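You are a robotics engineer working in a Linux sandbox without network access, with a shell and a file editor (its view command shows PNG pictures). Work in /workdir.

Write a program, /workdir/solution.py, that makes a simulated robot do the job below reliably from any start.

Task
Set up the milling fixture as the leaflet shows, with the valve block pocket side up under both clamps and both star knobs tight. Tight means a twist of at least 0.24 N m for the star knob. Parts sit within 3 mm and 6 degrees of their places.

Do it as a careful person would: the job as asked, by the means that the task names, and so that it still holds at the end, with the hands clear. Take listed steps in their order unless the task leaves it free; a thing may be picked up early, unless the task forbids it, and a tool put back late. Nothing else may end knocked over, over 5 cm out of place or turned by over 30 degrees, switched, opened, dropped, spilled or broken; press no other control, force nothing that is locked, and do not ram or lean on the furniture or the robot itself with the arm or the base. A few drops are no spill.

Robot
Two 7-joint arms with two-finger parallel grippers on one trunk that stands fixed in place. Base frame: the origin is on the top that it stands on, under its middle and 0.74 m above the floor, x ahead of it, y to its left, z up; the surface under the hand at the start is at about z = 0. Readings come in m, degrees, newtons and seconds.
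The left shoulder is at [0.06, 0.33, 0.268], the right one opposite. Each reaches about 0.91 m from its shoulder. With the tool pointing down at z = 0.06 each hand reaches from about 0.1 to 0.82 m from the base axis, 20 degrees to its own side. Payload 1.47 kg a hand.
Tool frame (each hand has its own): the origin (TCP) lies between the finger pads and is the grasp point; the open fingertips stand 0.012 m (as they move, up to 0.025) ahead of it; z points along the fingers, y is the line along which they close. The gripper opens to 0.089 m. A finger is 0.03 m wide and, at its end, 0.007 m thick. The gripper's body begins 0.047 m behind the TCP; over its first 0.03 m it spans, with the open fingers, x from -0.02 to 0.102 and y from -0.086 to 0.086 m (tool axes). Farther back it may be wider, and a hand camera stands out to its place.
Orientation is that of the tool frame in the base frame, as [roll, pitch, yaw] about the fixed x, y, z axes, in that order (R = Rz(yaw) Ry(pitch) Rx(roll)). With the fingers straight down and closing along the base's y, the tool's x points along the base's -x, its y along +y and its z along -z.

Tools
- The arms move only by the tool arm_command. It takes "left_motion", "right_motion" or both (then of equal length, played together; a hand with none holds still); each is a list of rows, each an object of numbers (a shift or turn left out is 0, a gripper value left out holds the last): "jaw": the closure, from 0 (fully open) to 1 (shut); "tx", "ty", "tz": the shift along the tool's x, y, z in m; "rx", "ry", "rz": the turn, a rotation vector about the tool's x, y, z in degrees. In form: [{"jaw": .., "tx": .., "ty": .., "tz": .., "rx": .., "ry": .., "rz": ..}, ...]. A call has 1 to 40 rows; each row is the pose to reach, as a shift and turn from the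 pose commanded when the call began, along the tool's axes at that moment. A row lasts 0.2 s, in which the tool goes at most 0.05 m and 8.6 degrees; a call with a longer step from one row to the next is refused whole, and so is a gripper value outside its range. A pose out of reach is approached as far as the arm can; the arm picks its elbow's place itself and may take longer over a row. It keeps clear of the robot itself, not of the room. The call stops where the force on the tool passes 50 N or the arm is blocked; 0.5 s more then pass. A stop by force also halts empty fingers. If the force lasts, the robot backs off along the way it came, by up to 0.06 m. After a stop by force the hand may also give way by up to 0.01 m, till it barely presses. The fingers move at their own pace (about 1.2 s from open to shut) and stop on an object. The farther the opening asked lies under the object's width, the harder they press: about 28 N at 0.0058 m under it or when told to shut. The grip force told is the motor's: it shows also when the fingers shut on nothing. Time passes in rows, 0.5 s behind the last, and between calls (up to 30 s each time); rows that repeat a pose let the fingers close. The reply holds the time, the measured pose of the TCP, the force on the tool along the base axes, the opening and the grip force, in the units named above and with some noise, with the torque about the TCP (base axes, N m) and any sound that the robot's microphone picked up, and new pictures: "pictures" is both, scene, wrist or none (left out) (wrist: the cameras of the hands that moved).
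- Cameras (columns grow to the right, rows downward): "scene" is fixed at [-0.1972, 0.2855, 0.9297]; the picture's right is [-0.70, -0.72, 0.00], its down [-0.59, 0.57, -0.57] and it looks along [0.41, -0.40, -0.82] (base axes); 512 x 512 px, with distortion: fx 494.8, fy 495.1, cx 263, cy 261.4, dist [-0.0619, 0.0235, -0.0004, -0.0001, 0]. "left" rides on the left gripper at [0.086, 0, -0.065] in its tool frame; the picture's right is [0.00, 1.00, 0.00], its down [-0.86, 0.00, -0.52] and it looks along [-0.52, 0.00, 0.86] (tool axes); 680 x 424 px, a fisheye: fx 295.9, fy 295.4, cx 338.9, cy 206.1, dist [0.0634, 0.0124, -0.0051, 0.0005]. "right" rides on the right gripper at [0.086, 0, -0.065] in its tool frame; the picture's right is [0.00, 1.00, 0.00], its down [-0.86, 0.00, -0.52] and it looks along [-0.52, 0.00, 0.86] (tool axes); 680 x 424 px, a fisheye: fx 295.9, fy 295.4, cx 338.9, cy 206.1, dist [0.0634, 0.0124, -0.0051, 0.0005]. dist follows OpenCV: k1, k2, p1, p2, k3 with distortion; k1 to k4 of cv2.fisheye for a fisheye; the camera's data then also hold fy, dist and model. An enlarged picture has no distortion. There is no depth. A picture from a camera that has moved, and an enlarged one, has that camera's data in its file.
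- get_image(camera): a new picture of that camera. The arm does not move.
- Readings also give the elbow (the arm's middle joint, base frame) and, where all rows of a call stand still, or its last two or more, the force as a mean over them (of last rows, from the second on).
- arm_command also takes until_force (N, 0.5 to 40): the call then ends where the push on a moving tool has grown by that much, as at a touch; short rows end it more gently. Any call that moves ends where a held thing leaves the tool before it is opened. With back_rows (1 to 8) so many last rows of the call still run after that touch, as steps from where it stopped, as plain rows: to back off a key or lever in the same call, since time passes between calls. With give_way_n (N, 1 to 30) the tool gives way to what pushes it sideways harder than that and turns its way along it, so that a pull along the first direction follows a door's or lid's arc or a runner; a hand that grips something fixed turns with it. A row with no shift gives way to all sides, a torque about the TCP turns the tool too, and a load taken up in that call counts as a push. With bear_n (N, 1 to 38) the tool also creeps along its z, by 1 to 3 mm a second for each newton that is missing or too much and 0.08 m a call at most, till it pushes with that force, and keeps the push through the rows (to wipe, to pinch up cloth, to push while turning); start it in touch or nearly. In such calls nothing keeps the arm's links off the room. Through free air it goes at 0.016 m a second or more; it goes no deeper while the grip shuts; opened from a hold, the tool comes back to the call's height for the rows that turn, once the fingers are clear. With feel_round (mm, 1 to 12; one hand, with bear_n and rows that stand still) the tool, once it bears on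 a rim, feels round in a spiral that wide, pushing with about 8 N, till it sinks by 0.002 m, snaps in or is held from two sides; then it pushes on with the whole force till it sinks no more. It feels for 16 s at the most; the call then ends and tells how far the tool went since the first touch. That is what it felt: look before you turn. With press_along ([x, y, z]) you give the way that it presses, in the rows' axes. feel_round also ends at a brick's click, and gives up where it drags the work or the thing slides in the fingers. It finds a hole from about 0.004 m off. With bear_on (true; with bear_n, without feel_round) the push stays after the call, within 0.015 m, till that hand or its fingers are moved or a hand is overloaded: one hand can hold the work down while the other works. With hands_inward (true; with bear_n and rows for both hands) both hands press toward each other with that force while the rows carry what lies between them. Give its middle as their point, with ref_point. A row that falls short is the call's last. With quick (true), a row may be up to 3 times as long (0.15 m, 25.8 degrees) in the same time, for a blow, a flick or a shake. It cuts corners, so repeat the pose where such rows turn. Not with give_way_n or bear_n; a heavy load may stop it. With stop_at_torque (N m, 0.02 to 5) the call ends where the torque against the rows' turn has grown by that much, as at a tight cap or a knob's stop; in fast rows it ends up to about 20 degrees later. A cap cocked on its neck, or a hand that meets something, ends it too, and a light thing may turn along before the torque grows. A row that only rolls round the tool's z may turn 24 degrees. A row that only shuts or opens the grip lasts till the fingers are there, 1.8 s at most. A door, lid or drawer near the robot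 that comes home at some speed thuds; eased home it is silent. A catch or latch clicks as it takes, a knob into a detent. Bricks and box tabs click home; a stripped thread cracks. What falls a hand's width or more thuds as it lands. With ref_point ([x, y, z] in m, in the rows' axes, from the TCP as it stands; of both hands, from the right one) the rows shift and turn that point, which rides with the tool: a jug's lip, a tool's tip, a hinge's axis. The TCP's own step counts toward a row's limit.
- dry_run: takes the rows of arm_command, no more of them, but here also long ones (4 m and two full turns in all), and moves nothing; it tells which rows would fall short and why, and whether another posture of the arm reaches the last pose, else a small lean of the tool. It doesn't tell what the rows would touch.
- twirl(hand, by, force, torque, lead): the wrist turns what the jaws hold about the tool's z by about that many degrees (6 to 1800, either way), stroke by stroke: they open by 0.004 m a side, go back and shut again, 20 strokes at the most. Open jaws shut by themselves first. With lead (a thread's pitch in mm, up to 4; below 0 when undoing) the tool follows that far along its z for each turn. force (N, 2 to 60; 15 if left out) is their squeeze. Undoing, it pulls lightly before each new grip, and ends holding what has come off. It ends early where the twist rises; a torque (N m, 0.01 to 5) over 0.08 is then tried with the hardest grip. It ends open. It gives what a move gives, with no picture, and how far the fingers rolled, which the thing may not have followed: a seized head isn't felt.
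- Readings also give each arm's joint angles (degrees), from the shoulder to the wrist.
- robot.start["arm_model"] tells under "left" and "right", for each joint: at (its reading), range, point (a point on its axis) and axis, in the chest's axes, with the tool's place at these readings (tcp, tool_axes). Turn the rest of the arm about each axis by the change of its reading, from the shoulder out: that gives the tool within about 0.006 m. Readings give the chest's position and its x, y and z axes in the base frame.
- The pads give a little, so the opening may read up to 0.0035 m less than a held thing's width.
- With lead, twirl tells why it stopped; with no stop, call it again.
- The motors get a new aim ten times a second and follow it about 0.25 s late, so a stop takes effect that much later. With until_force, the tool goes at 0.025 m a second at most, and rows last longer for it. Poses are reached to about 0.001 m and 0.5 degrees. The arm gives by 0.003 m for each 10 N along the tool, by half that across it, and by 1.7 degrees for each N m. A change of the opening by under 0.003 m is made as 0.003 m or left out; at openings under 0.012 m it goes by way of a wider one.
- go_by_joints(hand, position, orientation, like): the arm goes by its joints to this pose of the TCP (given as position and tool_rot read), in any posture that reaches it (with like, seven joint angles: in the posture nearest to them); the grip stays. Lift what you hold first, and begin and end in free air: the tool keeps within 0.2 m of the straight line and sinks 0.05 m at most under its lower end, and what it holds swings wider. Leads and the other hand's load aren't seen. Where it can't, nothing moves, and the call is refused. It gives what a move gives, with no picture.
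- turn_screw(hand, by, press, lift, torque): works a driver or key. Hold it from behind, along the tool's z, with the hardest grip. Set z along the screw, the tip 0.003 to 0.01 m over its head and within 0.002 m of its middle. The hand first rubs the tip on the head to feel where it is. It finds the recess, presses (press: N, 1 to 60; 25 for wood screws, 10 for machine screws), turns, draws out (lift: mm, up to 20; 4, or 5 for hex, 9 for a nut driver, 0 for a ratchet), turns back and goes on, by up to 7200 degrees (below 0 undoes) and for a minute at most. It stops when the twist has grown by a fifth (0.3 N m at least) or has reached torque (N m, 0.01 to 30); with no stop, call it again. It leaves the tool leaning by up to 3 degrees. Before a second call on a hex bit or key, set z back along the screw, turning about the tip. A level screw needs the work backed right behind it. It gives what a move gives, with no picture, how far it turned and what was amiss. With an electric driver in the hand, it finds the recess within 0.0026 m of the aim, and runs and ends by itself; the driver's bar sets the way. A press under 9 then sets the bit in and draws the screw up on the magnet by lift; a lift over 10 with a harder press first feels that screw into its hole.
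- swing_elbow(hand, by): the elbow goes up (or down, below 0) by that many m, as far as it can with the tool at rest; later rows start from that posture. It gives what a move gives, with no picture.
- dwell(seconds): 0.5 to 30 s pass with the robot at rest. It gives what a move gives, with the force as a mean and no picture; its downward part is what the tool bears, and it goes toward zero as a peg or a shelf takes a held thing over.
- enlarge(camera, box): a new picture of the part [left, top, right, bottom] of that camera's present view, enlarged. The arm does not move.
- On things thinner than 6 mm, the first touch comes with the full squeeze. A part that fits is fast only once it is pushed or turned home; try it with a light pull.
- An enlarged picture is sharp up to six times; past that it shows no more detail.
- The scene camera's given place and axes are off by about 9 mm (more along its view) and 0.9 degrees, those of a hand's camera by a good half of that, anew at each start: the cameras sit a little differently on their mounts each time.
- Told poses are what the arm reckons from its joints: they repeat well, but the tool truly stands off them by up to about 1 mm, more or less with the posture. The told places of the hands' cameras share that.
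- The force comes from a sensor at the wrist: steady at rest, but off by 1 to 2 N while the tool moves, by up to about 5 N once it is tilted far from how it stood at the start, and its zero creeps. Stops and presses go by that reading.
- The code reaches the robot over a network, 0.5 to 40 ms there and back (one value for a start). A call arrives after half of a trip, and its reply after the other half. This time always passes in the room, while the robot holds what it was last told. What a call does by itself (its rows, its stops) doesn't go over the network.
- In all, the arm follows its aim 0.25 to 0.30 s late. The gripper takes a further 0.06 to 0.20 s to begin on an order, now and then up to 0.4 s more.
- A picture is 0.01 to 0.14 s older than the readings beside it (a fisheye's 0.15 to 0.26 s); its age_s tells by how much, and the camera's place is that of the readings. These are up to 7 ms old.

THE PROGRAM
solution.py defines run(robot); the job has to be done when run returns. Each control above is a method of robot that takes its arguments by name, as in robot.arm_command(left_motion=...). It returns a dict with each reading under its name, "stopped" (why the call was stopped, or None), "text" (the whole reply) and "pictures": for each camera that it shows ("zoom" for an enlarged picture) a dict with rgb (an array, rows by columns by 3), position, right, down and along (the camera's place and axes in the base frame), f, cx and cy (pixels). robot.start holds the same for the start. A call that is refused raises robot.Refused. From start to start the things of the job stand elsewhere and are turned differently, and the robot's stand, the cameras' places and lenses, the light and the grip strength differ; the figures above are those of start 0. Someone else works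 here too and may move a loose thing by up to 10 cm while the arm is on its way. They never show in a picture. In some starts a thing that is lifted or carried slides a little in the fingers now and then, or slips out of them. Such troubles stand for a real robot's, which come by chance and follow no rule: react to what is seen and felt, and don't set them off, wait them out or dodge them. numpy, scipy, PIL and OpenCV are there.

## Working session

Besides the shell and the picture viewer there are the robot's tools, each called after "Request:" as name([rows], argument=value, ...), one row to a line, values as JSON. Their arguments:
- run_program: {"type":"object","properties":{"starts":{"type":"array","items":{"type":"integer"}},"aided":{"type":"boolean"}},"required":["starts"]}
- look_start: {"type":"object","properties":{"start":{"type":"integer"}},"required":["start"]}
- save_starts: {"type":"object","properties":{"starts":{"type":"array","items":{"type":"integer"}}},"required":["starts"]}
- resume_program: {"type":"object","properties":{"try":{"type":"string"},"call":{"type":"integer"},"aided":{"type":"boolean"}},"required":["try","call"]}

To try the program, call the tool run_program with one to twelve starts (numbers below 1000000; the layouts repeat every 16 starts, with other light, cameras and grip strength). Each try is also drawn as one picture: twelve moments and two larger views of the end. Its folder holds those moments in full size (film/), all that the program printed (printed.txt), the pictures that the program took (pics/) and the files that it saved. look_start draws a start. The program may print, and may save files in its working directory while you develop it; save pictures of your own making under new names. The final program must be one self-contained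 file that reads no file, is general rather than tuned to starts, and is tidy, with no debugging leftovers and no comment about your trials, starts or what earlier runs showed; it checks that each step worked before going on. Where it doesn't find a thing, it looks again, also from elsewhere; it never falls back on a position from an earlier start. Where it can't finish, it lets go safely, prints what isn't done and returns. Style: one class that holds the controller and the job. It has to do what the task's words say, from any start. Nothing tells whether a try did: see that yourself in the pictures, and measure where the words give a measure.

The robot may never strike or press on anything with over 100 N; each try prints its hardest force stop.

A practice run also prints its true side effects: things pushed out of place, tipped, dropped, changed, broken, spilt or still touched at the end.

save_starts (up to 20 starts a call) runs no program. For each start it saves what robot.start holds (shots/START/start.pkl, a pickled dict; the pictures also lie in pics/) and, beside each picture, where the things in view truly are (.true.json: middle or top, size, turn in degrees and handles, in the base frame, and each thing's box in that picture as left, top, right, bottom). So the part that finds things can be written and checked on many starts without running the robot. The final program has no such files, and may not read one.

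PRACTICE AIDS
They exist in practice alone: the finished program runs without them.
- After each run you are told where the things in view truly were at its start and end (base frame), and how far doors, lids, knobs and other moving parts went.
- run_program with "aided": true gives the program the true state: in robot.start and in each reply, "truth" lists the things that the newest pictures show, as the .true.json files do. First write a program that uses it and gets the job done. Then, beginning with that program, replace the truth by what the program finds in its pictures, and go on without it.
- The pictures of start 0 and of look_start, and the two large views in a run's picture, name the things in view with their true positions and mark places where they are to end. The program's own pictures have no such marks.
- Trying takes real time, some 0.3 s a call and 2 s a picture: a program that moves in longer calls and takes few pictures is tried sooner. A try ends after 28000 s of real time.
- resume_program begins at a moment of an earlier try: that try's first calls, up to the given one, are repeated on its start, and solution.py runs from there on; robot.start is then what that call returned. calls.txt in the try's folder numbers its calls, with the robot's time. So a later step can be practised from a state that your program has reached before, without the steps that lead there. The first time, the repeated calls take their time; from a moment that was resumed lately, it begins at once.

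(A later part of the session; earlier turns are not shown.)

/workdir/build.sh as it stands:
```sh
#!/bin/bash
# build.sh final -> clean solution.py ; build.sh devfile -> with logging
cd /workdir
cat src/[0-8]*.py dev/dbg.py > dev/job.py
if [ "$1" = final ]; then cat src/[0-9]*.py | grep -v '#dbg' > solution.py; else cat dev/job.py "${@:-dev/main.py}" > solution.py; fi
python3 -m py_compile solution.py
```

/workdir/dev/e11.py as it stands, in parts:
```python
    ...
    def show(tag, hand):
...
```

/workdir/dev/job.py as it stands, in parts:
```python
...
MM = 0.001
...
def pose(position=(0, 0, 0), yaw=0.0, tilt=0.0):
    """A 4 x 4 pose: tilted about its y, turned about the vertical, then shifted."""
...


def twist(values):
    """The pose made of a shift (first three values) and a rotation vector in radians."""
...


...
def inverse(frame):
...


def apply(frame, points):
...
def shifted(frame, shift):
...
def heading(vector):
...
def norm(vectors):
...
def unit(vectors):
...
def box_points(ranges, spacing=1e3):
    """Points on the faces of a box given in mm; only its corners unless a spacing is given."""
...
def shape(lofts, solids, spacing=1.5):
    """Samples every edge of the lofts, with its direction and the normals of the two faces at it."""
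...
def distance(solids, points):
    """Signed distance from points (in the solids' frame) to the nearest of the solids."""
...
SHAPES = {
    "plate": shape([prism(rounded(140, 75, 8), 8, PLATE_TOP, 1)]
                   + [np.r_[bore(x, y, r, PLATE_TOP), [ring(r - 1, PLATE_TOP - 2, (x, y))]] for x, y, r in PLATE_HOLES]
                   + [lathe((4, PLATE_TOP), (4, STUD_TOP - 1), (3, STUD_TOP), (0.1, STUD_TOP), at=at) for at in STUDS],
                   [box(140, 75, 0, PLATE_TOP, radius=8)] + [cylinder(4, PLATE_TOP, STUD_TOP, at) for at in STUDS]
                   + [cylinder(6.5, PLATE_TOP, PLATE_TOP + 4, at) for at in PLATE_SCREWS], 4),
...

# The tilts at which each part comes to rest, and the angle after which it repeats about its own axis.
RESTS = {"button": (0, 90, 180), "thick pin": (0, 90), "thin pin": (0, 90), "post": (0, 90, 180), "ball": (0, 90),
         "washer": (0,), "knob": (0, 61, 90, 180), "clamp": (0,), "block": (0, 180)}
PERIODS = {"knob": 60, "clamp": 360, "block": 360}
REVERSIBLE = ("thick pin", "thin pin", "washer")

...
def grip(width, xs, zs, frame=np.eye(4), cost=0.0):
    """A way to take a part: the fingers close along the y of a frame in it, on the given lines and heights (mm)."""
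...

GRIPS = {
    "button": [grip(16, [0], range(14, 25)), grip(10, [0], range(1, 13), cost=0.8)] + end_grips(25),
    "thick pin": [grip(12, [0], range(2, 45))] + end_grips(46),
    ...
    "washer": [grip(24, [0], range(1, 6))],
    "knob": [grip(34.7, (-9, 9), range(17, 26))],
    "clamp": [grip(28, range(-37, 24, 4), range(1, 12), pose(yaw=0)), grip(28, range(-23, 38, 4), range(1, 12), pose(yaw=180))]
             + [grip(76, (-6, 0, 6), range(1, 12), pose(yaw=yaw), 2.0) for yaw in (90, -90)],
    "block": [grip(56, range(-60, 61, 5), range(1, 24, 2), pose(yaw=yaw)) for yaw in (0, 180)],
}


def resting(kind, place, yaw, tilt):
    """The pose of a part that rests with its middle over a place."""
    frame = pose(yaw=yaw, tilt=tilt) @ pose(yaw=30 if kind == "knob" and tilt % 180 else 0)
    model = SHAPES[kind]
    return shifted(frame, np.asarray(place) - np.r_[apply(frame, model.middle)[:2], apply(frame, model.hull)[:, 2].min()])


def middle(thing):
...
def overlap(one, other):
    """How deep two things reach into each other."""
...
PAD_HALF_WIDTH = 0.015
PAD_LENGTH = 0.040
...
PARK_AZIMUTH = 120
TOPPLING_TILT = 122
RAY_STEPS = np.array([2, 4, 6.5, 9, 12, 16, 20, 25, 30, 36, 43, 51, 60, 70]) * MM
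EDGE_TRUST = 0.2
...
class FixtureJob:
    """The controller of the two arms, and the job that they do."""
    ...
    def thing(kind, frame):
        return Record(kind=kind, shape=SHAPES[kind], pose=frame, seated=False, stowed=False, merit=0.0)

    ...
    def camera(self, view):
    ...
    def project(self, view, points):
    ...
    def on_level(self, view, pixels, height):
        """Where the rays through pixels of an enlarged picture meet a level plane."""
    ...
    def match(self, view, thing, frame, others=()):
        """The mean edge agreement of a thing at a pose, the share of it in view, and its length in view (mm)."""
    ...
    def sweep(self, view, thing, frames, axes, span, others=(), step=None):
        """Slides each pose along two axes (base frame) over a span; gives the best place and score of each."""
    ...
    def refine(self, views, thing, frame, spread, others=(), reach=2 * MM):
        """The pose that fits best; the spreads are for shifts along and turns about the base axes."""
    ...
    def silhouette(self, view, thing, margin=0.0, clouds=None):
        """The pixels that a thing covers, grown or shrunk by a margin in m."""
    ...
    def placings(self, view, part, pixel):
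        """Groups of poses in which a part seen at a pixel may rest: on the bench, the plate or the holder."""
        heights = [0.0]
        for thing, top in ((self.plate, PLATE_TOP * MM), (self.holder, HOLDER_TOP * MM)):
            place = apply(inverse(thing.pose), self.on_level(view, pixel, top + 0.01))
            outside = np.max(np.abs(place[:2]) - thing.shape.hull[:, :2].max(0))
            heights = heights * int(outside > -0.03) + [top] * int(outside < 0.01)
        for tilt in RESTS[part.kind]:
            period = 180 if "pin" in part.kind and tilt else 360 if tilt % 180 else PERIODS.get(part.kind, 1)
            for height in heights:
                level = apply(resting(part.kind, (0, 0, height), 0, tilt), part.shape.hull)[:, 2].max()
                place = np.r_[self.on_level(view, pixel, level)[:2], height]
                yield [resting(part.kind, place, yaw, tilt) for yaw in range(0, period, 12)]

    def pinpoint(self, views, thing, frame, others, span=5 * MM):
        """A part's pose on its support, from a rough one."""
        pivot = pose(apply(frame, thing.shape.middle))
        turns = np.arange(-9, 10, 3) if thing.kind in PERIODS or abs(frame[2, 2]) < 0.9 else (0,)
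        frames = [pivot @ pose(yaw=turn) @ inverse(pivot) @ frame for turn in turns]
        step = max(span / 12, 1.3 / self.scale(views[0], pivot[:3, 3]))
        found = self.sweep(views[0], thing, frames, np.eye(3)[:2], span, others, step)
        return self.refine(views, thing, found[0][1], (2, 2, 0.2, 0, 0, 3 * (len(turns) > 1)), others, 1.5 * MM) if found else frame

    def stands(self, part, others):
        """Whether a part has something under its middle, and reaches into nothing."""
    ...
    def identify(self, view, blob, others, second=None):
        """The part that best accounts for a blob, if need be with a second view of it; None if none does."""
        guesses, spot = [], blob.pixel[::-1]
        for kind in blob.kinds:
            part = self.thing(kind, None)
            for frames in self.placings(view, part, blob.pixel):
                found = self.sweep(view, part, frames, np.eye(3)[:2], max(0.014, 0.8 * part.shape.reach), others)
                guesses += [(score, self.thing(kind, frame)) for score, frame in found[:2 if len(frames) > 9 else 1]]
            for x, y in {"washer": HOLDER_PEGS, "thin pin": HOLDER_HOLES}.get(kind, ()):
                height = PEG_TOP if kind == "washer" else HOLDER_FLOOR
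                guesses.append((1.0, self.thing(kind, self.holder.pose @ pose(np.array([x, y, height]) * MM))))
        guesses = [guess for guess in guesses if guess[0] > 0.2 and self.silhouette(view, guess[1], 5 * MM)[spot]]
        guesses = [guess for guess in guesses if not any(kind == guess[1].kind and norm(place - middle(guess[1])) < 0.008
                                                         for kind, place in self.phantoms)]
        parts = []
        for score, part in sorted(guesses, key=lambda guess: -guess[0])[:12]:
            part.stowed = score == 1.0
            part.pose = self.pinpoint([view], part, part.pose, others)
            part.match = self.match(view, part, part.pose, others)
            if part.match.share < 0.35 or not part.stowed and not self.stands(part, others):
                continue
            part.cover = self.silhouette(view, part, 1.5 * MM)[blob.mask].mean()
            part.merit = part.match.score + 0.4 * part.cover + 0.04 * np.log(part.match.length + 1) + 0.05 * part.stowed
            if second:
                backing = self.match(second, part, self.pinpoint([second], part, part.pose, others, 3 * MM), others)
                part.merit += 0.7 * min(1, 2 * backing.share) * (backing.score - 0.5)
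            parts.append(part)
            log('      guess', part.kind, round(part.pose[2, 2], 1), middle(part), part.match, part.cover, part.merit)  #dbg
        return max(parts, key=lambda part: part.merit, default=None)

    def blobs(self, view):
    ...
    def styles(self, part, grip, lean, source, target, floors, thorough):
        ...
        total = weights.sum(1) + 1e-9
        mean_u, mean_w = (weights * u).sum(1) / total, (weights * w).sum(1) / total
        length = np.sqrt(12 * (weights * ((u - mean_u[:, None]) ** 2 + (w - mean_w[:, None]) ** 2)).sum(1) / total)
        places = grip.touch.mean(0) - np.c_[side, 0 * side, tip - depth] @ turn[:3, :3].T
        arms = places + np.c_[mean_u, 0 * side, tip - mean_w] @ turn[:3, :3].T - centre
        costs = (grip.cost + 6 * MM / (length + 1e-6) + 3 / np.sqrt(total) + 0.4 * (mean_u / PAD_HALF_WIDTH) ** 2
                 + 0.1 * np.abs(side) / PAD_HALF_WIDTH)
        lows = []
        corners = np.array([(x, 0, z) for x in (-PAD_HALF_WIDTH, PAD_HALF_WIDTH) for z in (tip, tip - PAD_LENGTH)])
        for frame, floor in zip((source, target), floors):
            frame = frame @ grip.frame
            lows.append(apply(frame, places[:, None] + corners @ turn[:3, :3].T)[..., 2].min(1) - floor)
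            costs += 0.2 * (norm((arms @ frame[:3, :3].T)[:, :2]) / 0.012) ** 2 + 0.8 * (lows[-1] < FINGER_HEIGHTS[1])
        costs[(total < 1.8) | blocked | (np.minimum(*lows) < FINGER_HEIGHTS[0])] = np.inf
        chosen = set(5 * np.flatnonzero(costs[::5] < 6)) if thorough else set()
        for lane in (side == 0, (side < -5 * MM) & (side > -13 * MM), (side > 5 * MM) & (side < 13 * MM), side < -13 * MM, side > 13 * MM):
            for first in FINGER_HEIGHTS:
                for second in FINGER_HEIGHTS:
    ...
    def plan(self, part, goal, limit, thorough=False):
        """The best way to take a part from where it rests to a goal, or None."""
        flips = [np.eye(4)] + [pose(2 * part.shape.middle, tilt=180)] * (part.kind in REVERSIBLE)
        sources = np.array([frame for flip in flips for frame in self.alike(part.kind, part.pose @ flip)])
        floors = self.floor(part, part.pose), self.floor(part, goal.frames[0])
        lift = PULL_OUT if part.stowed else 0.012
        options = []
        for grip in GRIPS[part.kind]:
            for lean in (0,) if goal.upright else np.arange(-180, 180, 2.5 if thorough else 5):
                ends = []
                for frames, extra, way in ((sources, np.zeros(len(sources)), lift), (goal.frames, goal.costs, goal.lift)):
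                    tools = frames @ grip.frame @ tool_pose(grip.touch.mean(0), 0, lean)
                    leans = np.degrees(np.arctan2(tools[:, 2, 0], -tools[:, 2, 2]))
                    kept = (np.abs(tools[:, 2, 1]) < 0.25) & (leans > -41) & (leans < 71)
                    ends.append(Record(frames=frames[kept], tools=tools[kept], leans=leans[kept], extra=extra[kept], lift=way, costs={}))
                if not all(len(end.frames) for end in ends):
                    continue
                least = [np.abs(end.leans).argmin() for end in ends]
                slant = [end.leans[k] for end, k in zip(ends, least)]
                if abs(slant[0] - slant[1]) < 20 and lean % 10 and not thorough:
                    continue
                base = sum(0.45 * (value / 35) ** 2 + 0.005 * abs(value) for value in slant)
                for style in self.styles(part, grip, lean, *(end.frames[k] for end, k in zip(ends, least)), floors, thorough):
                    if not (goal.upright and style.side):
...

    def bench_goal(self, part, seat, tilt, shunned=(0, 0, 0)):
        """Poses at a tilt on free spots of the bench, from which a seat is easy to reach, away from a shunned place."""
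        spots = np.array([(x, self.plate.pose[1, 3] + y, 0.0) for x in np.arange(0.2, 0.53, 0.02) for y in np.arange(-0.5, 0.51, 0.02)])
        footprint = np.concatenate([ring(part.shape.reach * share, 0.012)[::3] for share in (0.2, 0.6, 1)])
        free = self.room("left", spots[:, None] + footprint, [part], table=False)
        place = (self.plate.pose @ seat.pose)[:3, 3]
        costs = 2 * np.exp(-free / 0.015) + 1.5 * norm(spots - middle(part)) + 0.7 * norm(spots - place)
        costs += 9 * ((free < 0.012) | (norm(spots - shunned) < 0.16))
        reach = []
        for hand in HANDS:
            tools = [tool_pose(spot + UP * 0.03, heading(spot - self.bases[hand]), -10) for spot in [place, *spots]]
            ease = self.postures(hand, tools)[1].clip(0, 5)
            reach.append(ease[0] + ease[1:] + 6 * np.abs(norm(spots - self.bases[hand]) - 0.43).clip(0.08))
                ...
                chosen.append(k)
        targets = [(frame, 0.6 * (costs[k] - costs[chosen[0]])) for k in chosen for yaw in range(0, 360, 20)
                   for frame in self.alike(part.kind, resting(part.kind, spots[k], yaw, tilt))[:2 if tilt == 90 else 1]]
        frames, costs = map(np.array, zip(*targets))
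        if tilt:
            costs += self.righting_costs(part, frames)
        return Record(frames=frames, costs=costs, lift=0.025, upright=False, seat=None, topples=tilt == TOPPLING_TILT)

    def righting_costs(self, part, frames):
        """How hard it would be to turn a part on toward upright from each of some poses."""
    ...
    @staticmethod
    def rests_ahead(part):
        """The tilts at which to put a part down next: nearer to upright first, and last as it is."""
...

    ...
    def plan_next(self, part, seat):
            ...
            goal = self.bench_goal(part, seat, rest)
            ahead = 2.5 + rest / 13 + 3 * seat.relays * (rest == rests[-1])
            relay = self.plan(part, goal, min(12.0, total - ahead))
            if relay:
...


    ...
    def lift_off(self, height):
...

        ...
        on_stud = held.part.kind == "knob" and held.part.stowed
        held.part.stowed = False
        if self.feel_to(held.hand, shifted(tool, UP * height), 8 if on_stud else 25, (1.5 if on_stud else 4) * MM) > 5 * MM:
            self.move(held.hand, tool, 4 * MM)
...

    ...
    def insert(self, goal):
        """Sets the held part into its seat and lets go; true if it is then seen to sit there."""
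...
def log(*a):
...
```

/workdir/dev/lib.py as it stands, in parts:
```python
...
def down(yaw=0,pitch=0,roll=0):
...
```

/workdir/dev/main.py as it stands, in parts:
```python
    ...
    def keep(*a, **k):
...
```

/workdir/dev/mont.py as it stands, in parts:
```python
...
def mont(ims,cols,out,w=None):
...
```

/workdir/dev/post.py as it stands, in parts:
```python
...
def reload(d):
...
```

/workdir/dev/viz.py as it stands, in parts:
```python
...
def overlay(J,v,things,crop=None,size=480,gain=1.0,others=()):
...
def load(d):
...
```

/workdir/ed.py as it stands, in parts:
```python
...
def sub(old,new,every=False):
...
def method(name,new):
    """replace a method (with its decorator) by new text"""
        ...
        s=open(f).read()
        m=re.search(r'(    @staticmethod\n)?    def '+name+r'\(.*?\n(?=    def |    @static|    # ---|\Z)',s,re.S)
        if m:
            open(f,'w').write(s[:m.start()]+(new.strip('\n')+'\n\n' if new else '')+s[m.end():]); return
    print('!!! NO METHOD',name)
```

```bash
cd /workdir; for s in 10 2 3 5; do echo == $s; grep 'DROP\|TRUTH\|SEARCHED\|RELAY\|SOUND\|AHEAD' runs/026_start$s/log.txt | uniq | cut -c1-170; done; ls runs/026_start10/film | tail -4; python3 - <<'EOF'
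import cv2,sys,numpy as np
sys.path.insert(0,'dev')
from mont import mont
ims=[cv2.imread(f'runs/026_start{s}/film.png')[600:1000,120:520] for s in (10,2,3,5)]
mont([cv2.resize(i[130:330,100:300],None,fx=2,fy=2,interpolation=cv2.INTER_CUBIC) for i in ims],4,'tmp/a.png')
EOF
```

```text
== 10
   SEARCHED 250.1 set()
  AHEAD knob <[179.  330.6   0. ] yaw 46.1 z [ 0. -0.  1.]> None (5.419, left, <[180.4 330.3  35.4] yaw -13.9 lean -30.0>)
  DROP thick pin <[291.3 265.9 118.3] yaw 80.2 lean -0.1>
   TRUTH thick locating pin [292. 267.  53.] tilt 0 yaw -146
   SEARCHED 450 set()
  DROP thin pin <[270.4 220.  118.1] yaw 49.8 lean -10.4>
   TRUTH thin locating pin [245. 195.  34.] tilt 90 yaw -90
   SEARCHED 518.5 set()
518.5 thin pin <[222.3 195.8  34. ] yaw 3.2 z [1.    0.004 0.   ]> (right, RELAY, 2.613, <[245.3 195.9  56.7] yaw 0.3 lean 0.0>, 0.02, <[23.   0.  22.7] yaw 0.0 lean -90.
  DROP block <[280.3 239.4 138. ] yaw -90.3 lean -29.8>
   TRUTH valve block [337. 257.  42.] tilt 0 yaw -102
   SEARCHED 1008 {'block'}
   TRUTH valve block [337. 257.  42.] tilt 0 yaw -102
   SEARCHED 1030 set()
  DROP post <[297.4 366.5 119.4] yaw 90.1 lean 9.9>
   TRUTH heel post [297. 368.  58.] tilt 0 yaw 87
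   TRUTH heel post [ 221. -208.   28.] tilt 0 yaw -97
   SEARCHED 1172 set()
  DROP post <[296.7 -58.9 148.8] yaw -66.1 lean -8.9>
   TRUTH heel post [280. 366.  45.] tilt 0 yaw 106
   TRUTH heel post [481. -77.  10.] tilt 90 yaw -17
   SEARCHED 1371 set()
1371 post <[ 473.3 -104.2   10. ] yaw -106.6 lean -90.0> (left, RELAY, 1.695, <[482.2 -74.4  32.2] yaw -106.6 lean 0.0>, 0.032, <[31.   0.  22.2] yaw 0.0 lean -90.0>)
  DROP clamp <[281.1 342.3 140.2] yaw 89.6 lean -20.2>
   TRUTH strap clamp [329. 409.  25.] tilt 148 yaw 90
   TRUTH strap clamp [396. 598.   6.] tilt 0 yaw -72
   SEARCHED 1738 {'clamp'}
   TRUTH strap clamp [329. 409.  25.] tilt 148 yaw 90
   TRUTH strap clamp [396. 598.   6.] tilt 0 yaw -72
   SEARCHED 1980 {'clamp'}
== 2
   SEARCHED 284 set()
391.5 button <[ 153.9 -345.6   -0. ] yaw -0.0 z [ 0. -0.  1.]> (right, RELAY, 6.508, <[ 171.1 -348.7   30.5] yaw -10.0 lean -40.0>, 0.022, <[ 6.2  0.  34.6] yaw 0.0 lean 
    SOUND 578.5 arm_command heard: thud
  DROP block <[290.1 182.8 219.6] yaw 29.9 lean 0.3>
   TRUTH valve block [281. 278.  12.] tilt 180 yaw -56
   SEARCHED 587.4 set()
587.4 block <[280.2 277.8  23.9] yaw 124.8 lean -0.0> (right, RELAY, 5.034, <[284.4 271.9  33.7] yaw 124.8 lean 50.0>, 0.068, <[-2.8  0.  11.8] yaw 0.0 z [-0.766  0.     
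627.5 block <[ 517.9 -398.3   65. ] yaw -80.0 z [ 0.174 -0.985  0.   ]> (right, RELAY, 4.178, <[ 522.6 -425.    70.5] yaw -80.0 lean -40.0>, 0.068, <[-17.2   0.   21.6] y
  DROP clamp <[292.4 153.6 137.2] yaw 98.6 lean -0.1>
   TRUTH strap clamp [463. 336.   6.] tilt 0 yaw 59
   TRUTH strap clamp [312. 173.  44.] tilt 90 yaw 122
   SEARCHED 1127 {'clamp'}
   TRUTH strap clamp [463. 336.   6.] tilt 0 yaw 59
   TRUTH strap clamp [312. 173.  44.] tilt 90 yaw 122
   SEARCHED 1413 {'clamp'}
== 3
   SEARCHED 242.5 set()
  DROP button <[197.   13.7 132.7] yaw 83.6 lean -27.4>
   TRUTH rest button [ 162. -141.    8.] tilt 90 yaw -156
   TRUTH rest button [94. -7. 13.] tilt 0 yaw 123
   TRUTH rest button [212. 354.  30.] tilt 0 yaw 170
   SEARCHED 348.9 set()
381.2 button <[ 155.4 -129.6    8. ] yaw 114.3 lean -90.0> (left, RELAY, 3.063, <[ 163.2 -146.9   30.2] yaw -65.7 lean -0.0>, 0.028, <[-19.    0.   22.2] yaw 0.0 lean 90.
433.3 button <[ 370.4 -172.3    8. ] yaw -40.0 z [ 0.766 -0.643  0.   ]> (right, RELAY, 7.023, <[ 393.4 -191.6   30.5] yaw -40.0 lean -40.0>, 0.028, <[-8.6  0.  36.5] yaw
  DROP thin pin <[239.3 263.9 112.9] yaw -50.2 lean -10.2>
   TRUTH thin locating pin [266. 233.  53.] tilt 0 yaw 161
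   SEARCHED 615 set()
655.9 block <[ 49.1 513.3   0. ] yaw 98.0 z [-0.  0.  1.]> (left, RELAY, 2.4, <[ 48.8 515.7  28.3] yaw 98.0 lean -30.0>, 0.068, <[12.   0.  25.7] yaw 0.0 lean -30.0>)
710.8 block <[ 520.  -100.4    0. ] yaw -120.0 z [0. 0. 1.]> (left, RELAY, 0.7967, <[ 520.  -100.4   23.1] yaw -120.0 lean 0.0>, 0.068, <[ 0.   0.  23.1] yaw 0.0 lean 0.0
  DROP block <[295.6 250.7 136.1] yaw -68.3 lean -15.0>
   TRUTH valve block [348. 293.  28.] tilt 90 yaw -69
   SEARCHED 1018 {'block'}
   TRUTH valve block [348. 293.  28.] tilt 90 yaw -69
   SEARCHED 1068 set()
1068 block <[350.7 285.5  24. ] yaw 111.3 lean 0.0> (left, RELAY, 4.379, <[355.5 273.   28. ] yaw -68.7 lean -40.0>, 0.068, <[-7.7  0.  11.7] yaw 180.0 z [0.643 0.    0.7
   TRUTH valve block [348. 293.  28.] tilt 90 yaw -69
   SEARCHED 1378 {'block'}
   TRUTH valve block [348. 293.  28.] tilt 90 yaw -69
   SEARCHED 1560 set()
1560 block <[349.5 293.7  24. ] yaw -68.9 lean 0.0> (left, RELAY, 8.231, <[350.6 290.8  34.7] yaw 111.1 lean -30.0>, 0.0626, <[8.  0.  7.7] yaw 180.0 z [0.5   0.    0.866
   TRUTH valve block [348. 293.  28.] tilt 90 yaw -69
   SEARCHED 1825 {'block'}
   TRUTH valve block [348. 293.  28.] tilt 90 yaw -69
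   SEARCHED 2012 {'block'}
== 5
   SEARCHED 174.9 set()
    SOUND 319.1 arm_command heard: thud
  DROP button <[278.1 101.  119.1] yaw -90.0 lean -19.6>
   TRUTH rest button [298. 204.  30.] tilt 0 yaw 155
   TRUTH rest button [262. 204.  30.] tilt 0 yaw -112
   TRUTH rest button [281.  89.  43.] tilt 0 yaw 74
   SEARCHED 336.1 set()
  DROP thin pin <[265.2 125.7  92.3] yaw -60.0 lean -9.9>
  DROP block <[325.4 331.  146.6] yaw -39.4 lean -19.7>
   TRUTH valve block [339. 369.  20.] tilt 17 yaw -2
   SEARCHED 746.5 {'block'}
   TRUTH valve block [339. 369.  20.] tilt 17 yaw -2
   SEARCHED 985.8 {'block'}
08_1157s.png
09_1413s.png
10_1670s.png
11_2032s.png
```

```bash
cd /workdir/dev && cat > t25.py <<'EOF'
from post import *
import re
cases={'026_start10':[(337,257,42),(329,409,25)],'026_start2':[(312,173,44)],'026_start3':[(348,293,28)],'026_start5':[(339,369,20)],'024_start3':[(460,-17,22)]}
ims=[]; keep=[]
for run,pts in cases.items():
    J,V=reload(run); txt=open(f'/workdir/runs/{run}/log.txt').read()
    drops=[int(re.findall(r'\[view (\d+)',t)[-1]) for t in [txt[:m.start()] for m in re.finditer('DROP (block|clamp)',txt)]] or [len(V)-25]
    drops=drops[-len(pts):]
    for p,d in zip(pts,drops):
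        p=np.array(p)*MM; sel=[]
        for k in range(d+1,min(len(V),d+40)):
            v=V[k]
            if v.held: continue
            c=J.project(v,p)
            if norm(c-np.array(v.lens['rgb'].shape[1::-1])/2)<0.33*v.lens['rgb'].shape[0]: sel.append(k)
        print(run,p,d,sel)
        for k in (sel*3)[:3]: ims.append(overlay(J,V[k],[],crop=(p,0.11),size=260))
        keep.append((run,p,[V[k] for k in sel[:6]],{k:v for k,v in vars(J).items()}))
    del V
pickle.dump(keep,open('/workdir/tmp/tilted.pkl','wb'))
show(ims,6)
EOF
python3 t25.py
```

```text
026_start10 [0.337 0.257 0.042] 68 [71, 72, 73, 74, 76, 79, 84, 85, 102, 103, 107]
026_start10 [0.329 0.409 0.025] 146 [149, 150, 151, 154, 155, 172, 173, 175, 185]
026_start2 [0.312 0.173 0.044] 74 [77, 78, 79, 93, 95, 99, 100, 101, 111, 112, 113]
026_start3 [0.348 0.293 0.028] 73 [74, 75, 77, 85, 86, 87, 89, 90, 93, 95, 97, 100, 102, 103, 110, 111, 112]
026_start5 [0.339 0.369 0.02 ] 53 [54, 55, 56, 58, 79, 80, 90, 91, 92]
024_start3 [ 0.46  -0.017  0.022] 349 []
```

View /workdir/tmp/a.png

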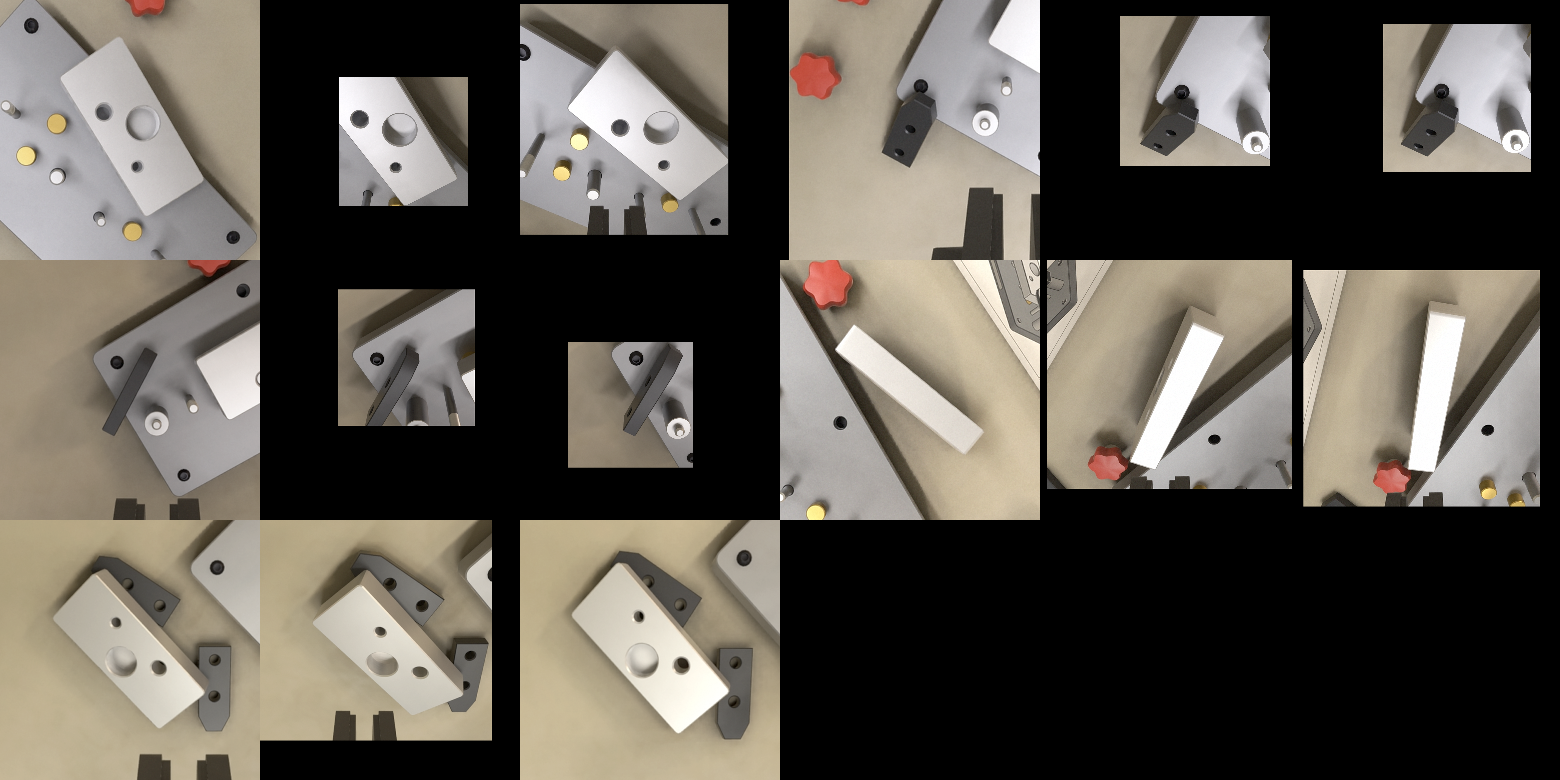

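```bash
cd /workdir && cat > tmp/e.py <<'EOF'
from ed import *
# --- rests
sub('''# The tilts at which each part comes to rest, and the angle after which it repeats about its own axis.
''','''# The tilts at which each part rests on a level top, the angle after which it repeats about its own axis,
# and the parts that are the same upside down.
''')
sub('''REVERSIBLE = ("thick pin", "thin pin", "washer")''','''REVERSIBLE = ("thick pin", "thin pin", "washer", "clamp")''')
sub('''def resting(kind, place, yaw, tilt):
    """The pose of a part that rests with its middle over a place."""
    frame = pose(yaw=yaw, tilt=tilt) @ pose(yaw=30 if kind == "knob" and tilt % 180 else 0)
''','''def resting(kind, place, yaw, tilt, spin=0):
    """The pose of a part that is spun about its own axis and tilted, and rests with its middle over a place."""
    frame = pose(yaw=yaw, tilt=tilt) @ pose(yaw=spin + 30 * (kind == "knob" and tilt % 180 > 0))
''')
sub('''    "knob": [grip(34.7, (-9, 9), range(17, 26))],''','''    "knob": [grip(34.7, (-9, 9), range(17, 26)), grip(39.3, [0], range(17, 26), pose(yaw=30), 1.5)],''')
sub('''             + [grip(76, (-6, 0, 6), range(1, 12), pose(yaw=yaw), 2.0) for yaw in (90, -90)],
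    "block": [grip(56, range(-60, 61, 5), range(1, 24, 2), pose(yaw=yaw)) for yaw in (0, 180)],
''','''             + [grip(76, (-6, 0, 6), range(1, 12), pose(yaw=yaw), 2.0) for yaw in (90, -90)]
             + face_grips(12, range(-24, 25, 4), range(-13, 14, 2)),
    "block": [grip(56, range(-60, 61, 5), range(1, 24, 2), pose(yaw=yaw)) for yaw in (0, 180)]
             + face_grips(24, range(-60, 61, 5), range(-26, 27, 4)),
''')
sub('''GRIPS = {
''','''def face_grips(thickness, xs, zs):
    return [grip(thickness, xs, zs, pose((0, 0, thickness * MM / 2)) @ twist([0, 0, 0, roll, 0, 0]), 0.5)
            for roll in (np.pi / 2, -np.pi / 2)]


GRIPS = {
''')
sub('''TOPPLING_TILT = 122
''','')
method('alike', '''
    @staticmethod
    def alike(kind, frame):
        """The poses in which a part looks the same, turned about its axis; a round one that lies gets its y level."""
        axis = frame[:3, 2]
        if kind in PERIODS or abs(axis[2]) > 0.95:
            return [frame @ pose(yaw=yaw) for yaw in range(0, 360, PERIODS.get(kind, 10))]
        level = pose(frame[:3, 3], heading(axis), np.degrees(np.arccos(axis[2])))
        return [level, level @ pose(yaw=180)]
''')
sub('''        flips = [np.eye(4)] + [pose(2 * part.shape.middle, tilt=180)] * (part.kind in REVERSIBLE)
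''','''        flips = [np.eye(4)] + [twist([0, 0, 2 * part.shape.middle[2], np.pi, 0, 0])] * (part.kind in REVERSIBLE)
''')
sub('''        corners = np.array([(x, 0, z) for x in (-PAD_HALF_WIDTH, PAD_HALF_WIDTH) for z in (tip, tip - PAD_LENGTH)])
''','''        corners = box_points(np.array([(-PAD_HALF_WIDTH, PAD_HALF_WIDTH), np.array([-1, 1]) * (grip.width / 2 + 0.01),
                                       (tip - PAD_LENGTH, tip)]) / MM)
''')
sub('''        for grip in GRIPS[part.kind]:
            for lean in (0,) if goal.upright''','''        for grip in GRIPS[part.kind][:1 if goal.upright else None]:
            for lean in (0,) if goal.upright''')
sub('''                    kept = (np.abs(tools[:, 2, 1]) < 0.25) & (leans > -41) & (leans < 71)
                    ends.append(Record(frames=frames[kept], tools=tools[kept], leans=leans[kept], extra=extra[kept], lift=way, costs={}))
''','''                    rolls = np.abs(tools[:, 2, 1])
                    kept = (rolls < min(0.72, rolls.min() + 0.2)) & (leans > -41) & (leans < 71)
                    ends.append(Record(frames=frames[kept], tools=tools[kept], leans=leans[kept], lift=way, costs={},
                                       extra=(extra + 4 * rolls ** 2)[kept]))
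''')
sub('''    def bench_goal(self, part, seat, tilt, shunned=(0, 0, 0)):
        """Poses at a tilt on free spots of the bench, from which a seat is easy to reach, away from a shunned place."""
''','''    def bench_goal(self, part, seat, rest, shunned=(0, 0, 0)):
        """Poses with a rest's tilt and spin on free spots of the bench, handy for a seat and away from a shunned place."""
        tilt, spin = rest
''')
sub('''        targets = [(frame, 0.6 * (costs[k] - costs[chosen[0]])) for k in chosen for yaw in range(0, 360, 20)
                   for frame in self.alike(part.kind, resting(part.kind, spots[k], yaw, tilt))[:2 if tilt == 90 else 1]]
        frames, costs = map(np.array, zip(*targets))
        if tilt:
            costs += self.righting_costs(part, frames)
        return Record(frames=frames, costs=costs, lift=0.025, upright=False, seat=None, topples=tilt == TOPPLING_TILT)
''','''        targets = [(resting(part.kind, spots[k], yaw, tilt, spin + half), 0.6 * (costs[k] - costs[chosen[0]]))
                   for k in chosen for yaw in range(0, 360, 20) for half in ((0, 180) if tilt % 180 else (0,))]
        frames, costs = map(np.array, zip(*targets))
        if tilt >= 90:
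            costs += self.righting_costs(part, frames)
        return Record(frames=frames, costs=costs, lift=0.025, upright=False, seat=None, topples=tilt % 90 > 0)
''')
method('rests_ahead','''
    @staticmethod
    def rests_ahead(part):
        """The tilts and spins at which to put a part down next: nearer to upright first, and last about as it is.

        From a tilt that is no multiple of 90 degrees, it topples the rest of the way.
        """
        tilt = np.degrees(np.arccos(part.pose[2, 2].clip(-1, 1)))
        if part.kind in REVERSIBLE:
            tilt = min(tilt, 180 - tilt)
        if tilt < 30:
            return [(0, 0)]
        if tilt > 135:
            return [(122 if part.kind == "button" else 90, 0), (180, 0)]
        if part.kind in ("clamp", "block") and abs(part.pose[2, 1]) > abs(part.pose[2, 0]):
            return [(0, 0), (50, 90) if part.kind == "clamp" else (90, 0), (90, 90)]
        return [(0, 0), (45 if part.kind == "washer" else 90, 0)]
''')
sub('''            ahead = 2.5 + rest / 13 + 3 * seat.relays * (rest == rests[-1])
''','''            ahead = 2.5 + rest[0] / 13 + rest[1] / 30 + 3 * seat.relays * (rest == rests[-1])
''')
sub('''            for tilt in RESTS[part.kind]:
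                goal = self.bench_goal(part, seat, tilt)
                goal.frames[:, 2, 3] += drop
                goal.topples = drop > 0
''','''            for rest in ((0, 0), (90, 0), (180, 0), (90, 90), (45, 0)):
                goal = self.bench_goal(part, seat, rest)
                goal.frames[:, 2, 3] += drop
                goal.topples = drop > 0 or rest != (0, 0)
''')
# --- finding leaning parts
sub('''seated=False, stowed=False, merit=0.0)''','''seated=False, stowed=False, leaning=False, merit=0.0)''')
sub('''        held.part.stowed = False
''','''        held.part.stowed = held.part.leaning = False
''')
sub('''        return self.refine(views, thing, found[0][1], (2, 2, 0.2, 0, 0, 3 * (len(turns) > 1)), others, 1.5 * MM) if found else frame
''','''        spread = (2, 2, 1, 1.5, 1.5, 3) if thing.leaning else (2, 2, 0.2, 0, 0, 3 * (len(turns) > 1))
        return self.refine(views, thing, found[0][1], spread, others, 1.5 * MM) if found else frame
''')
sub('''            part.match = self.match(view, part, part.pose, others)
            if part.match.share < 0.35 or not part.stowed and not self.stands(part, others):
                continue
            part.cover = self.silhouette(view, part, 1.5 * MM)[blob.mask].mean()
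            part.merit = part.match.score + 0.4 * part.cover + 0.04 * np.log(part.match.length + 1) + 0.05 * part.stowed
            if second:
                backing = self.match(second, part, self.pinpoint([second], part, part.pose, others, 3 * MM), others)
                part.merit += 0.7 * min(1, 2 * backing.share) * (backing.score - 0.5)
            parts.append(part)
            log('      guess', part.kind, round(part.pose[2, 2], 1), middle(part), part.match, part.cover, part.merit)  #dbg
        return max(parts, key=lambda part: part.merit, default=None)
''','''            if (part.stowed or self.stands(part, others)) and self.weigh(part, view, blob, others, second):
                parts.append(part)
        return max(parts, key=lambda part: part.merit, default=None)

    def weigh(self, part, view, blob, others, second):
        """Gives a guessed part its merit; false if too little of it is in view."""
        part.match = self.match(view, part, part.pose, others)
        if part.match.share < 0.35:
            return False
        cover = self.silhouette(view, part, 1.5 * MM)[blob.mask].mean()
        part.merit = part.match.score + 0.4 * cover + 0.04 * np.log(part.match.length + 1) + 0.05 * part.stowed - 0.08 * part.leaning
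        if second:
            backing = self.match(second, part, self.pinpoint([second], part, part.pose, others, 3 * MM), others)
            part.merit += 0.7 * min(1, 2 * backing.share) * (backing.score - 0.5)
        log('      guess', part.kind, part.pose[2, :3].round(2), middle(part), part.match, cover, part.merit)  #dbg
        return True

    def leanings(self, view, kind, pixel):
        """Poses of every slant for a part seen at a pixel: low down, and on the fixture if that is near."""
        near = distance(self.plate.shape.solids, apply(inverse(self.plate.pose), self.on_level(view, pixel, 0.04))) < 0.03
        period = PERIODS.get(kind, 1)
        for tilt in range(0, 91 if kind in REVERSIBLE else 181, 18):
            for spin in np.linspace(0, period, int(period * np.sin(np.radians(tilt)) / 91 + 1) * (4 if period == 360 and tilt % 180 else 1), endpoint=False):
                for yaw in range(0, 360 if tilt % 180 else period, 12):
                    for level in (0.005, 0.045)[:1 + near]:
                        frame = resting(kind, (0, 0, level), yaw, tilt, spin)
                        centre = apply(frame, SHAPES[kind].middle)
                        yield shifted(frame, self.on_level(view, pixel, centre[2]) - centre)

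    def identify_leaning(self, view, blob, others, second, kind):
        """A part of a given kind, lying or leaning in any way, that accounts for a blob in two views; or None."""
        part, guesses, parts = self.thing(kind, None), [], []
        span = max(0.02, 0.9 * part.shape.reach)
        found = self.sweep(view, part, list(self.leanings(view, kind, blob.pixel)), np.eye(3)[:2], span, (), span / 11)
        for score, frame in found[:60]:
            ray = unit(apply(frame, part.shape.middle) - self.camera(view)[:3, 3])
            aside = 0.1 * unit(np.cross(ray, frame[:3, 3] - self.camera(second)[:3, 3]))
            guesses += [(score + backing, frame) for backing, frame in self.sweep(second, part, [frame], (ray, aside), 0.03, (), span / 14)]
        for _, frame in sorted(guesses, key=lambda guess: -guess[0])[:12]:
            for reach in (0.12 * span, 2 * MM):
                frame = self.refine([view, second], part, frame, (5, 5, 8, 10, 10, 6), others, reach)
            guess = self.thing(kind, frame)
            guess.leaning = True
            depth = max(-apply(frame, part.shape.hull)[:, 2].min(), *(overlap(guess, other) for other in others))
            if abs(depth) < 5 * MM and self.weigh(guess, view, blob, others, second):
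                parts.append(guess)
        return max(parts, key=lambda part: part.merit, default=None)
''')
EOF
python3 tmp/e.py; ./build.sh; cat > dev/t26.py <<'EOF'
from post import *
keep=pickle.load(open('/workdir/tmp/tilted.pkl','rb')); ims=[]
for n,(run,p,V,state) in enumerate(keep):
    if not V or (len(sys.argv)>1 and str(n) not in sys.argv[1:]): continue
    J=FixtureJob.__new__(FixtureJob); vars(J).update(state); J.held=None; J.phantoms=[]
    kind=('block','clamp','clamp','block','block')[n]
    for v in V[1:3]:
        J.parts=[q for q in v.parts if norm(middle(q)-p)>0.02 or q.seated]
        for q in J.parts: q.leaning=False
        blobs=[b for b in J.blobs(v)]
        print(run,kind,[(round(b.area),(b.place*1000).round(),b.whole) for b in blobs])
        blob=min(blobs,key=lambda b:norm(b.place-p)); t=time.time()
        part=J.identify_leaning(v,blob,[J.plate,J.holder]+J.parts,V[0],kind)
        print('  ->',p*1000,part and ((middle(part)*1000).round(1),np.degrees(np.arccos(part.pose[2,2])).round(),round(part.match.score,2),round(part.merit,2)),round(time.time()-t),len(list(J.leanings(v,kind,blob.pixel))))
        ims.append(overlay(J,v,[part] if part else [],crop=(p,0.08),size=300))
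show(ims,5)
EOF
cd dev; python3 t26.py
```

```text
026_start10 block [(185, array([367., 281.,  25.]), np.False_), (92, array([303., 224.,  25.]), np.True_), (161, array([313., 279.,  25.]), np.True_), (215, array([336., 232.,  25.]), np.True_), (153, array([348., 192.,  25.]), np.True_), (157, array([301., 273.,  25.]), np.False_)]
  -> [337. 257.  42.] (array([337.1, 256.8,  42.4]), np.float64(0.0), np.float64(0.96), np.float64(1.77)) 36 7320
026_start10 block [(680, array([368., 305.,  25.]), np.True_), (113, array([306., 217.,  25.]), np.True_), (191, array([316., 271.,  25.]), np.True_), (196, array([321., 324.,  25.]), np.True_), (167, array([315., 174.,  25.]), np.False_), (202, array([342., 259.,  25.]), np.True_), (74, array([348., 188.,  25.]), np.False_), (245, array([299., 255.,  25.]), np.True_)]
  -> [337. 257.  42.] (array([337.2, 256.7,  42.4]), np.float64(0.0), np.float64(0.92), np.float64(1.74)) 35 7320
026_start10 clamp [(759, array([332., 407.,  25.]), np.True_), (39, array([317., 384.,  25.]), np.True_)]
  -> [329. 409.  25.] (array([329.5, 408.6,  25.5]), np.float64(32.0), np.float64(0.83), np.float64(1.6)) 20 4140
026_start10 clamp [(758, array([332., 404.,  25.]), np.True_), (39, array([318., 383.,  25.]), np.True_)]
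  -> [329. 409.  25.] (array([329.4, 408.4,  25.4]), np.float64(32.0), np.float64(0.83), np.float64(1.61)) 20 4140
026_start2 clamp [(209, array([280., 208.,  25.]), np.False_), (180, array([312., 176.,  25.]), np.True_), (17, array([372., 122.,  25.]), np.False_), (126, array([300., 165.,  25.]), np.True_)]
  -> [312. 173.  44.] (array([312.1, 172.6,  46.5]), np.float64(90.0), np.float64(0.84), np.float64(1.64)) 20 4140
026_start2 clamp [(293, array([282., 205.,  25.]), np.True_), (44, array([314., 173.,  25.]), np.True_), (329, array([311., 170.,  25.]), np.True_)]
  -> [312. 173.  44.] (array([312. , 172.9,  44. ]), np.float64(90.0), np.float64(0.89), np.float64(1.71)) 20 4140
026_start3 block [(2968, array([349., 271.,  25.]), np.True_)]
  -> [348. 293.  28.] (array([346.6, 292.6,  26.2]), np.float64(90.0), np.float64(0.78), np.float64(1.63)) 19 3660
026_start3 block [(3758, array([352., 272.,  25.]), np.True_)]
  -> [348. 293.  28.] (array([346.6, 292.5,  28.1]), np.float64(90.0), np.float64(0.86), np.float64(1.7)) 21 3660
026_start5 block [(4644, array([380., 372.,  25.]), np.False_)]
  -> [339. 369.  20.] (array([337.7, 368.2,  20.3]), np.float64(17.0), np.float64(0.87), np.float64(1.74)) 21 3660
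026_start5 block [(7153, array([344., 373.,  25.]), np.True_)]
  -> [339. 369.  20.] (array([337.8, 367.9,  19.7]), np.float64(17.0), np.float64(0.95), np.float64(1.82)) 20 3660
```

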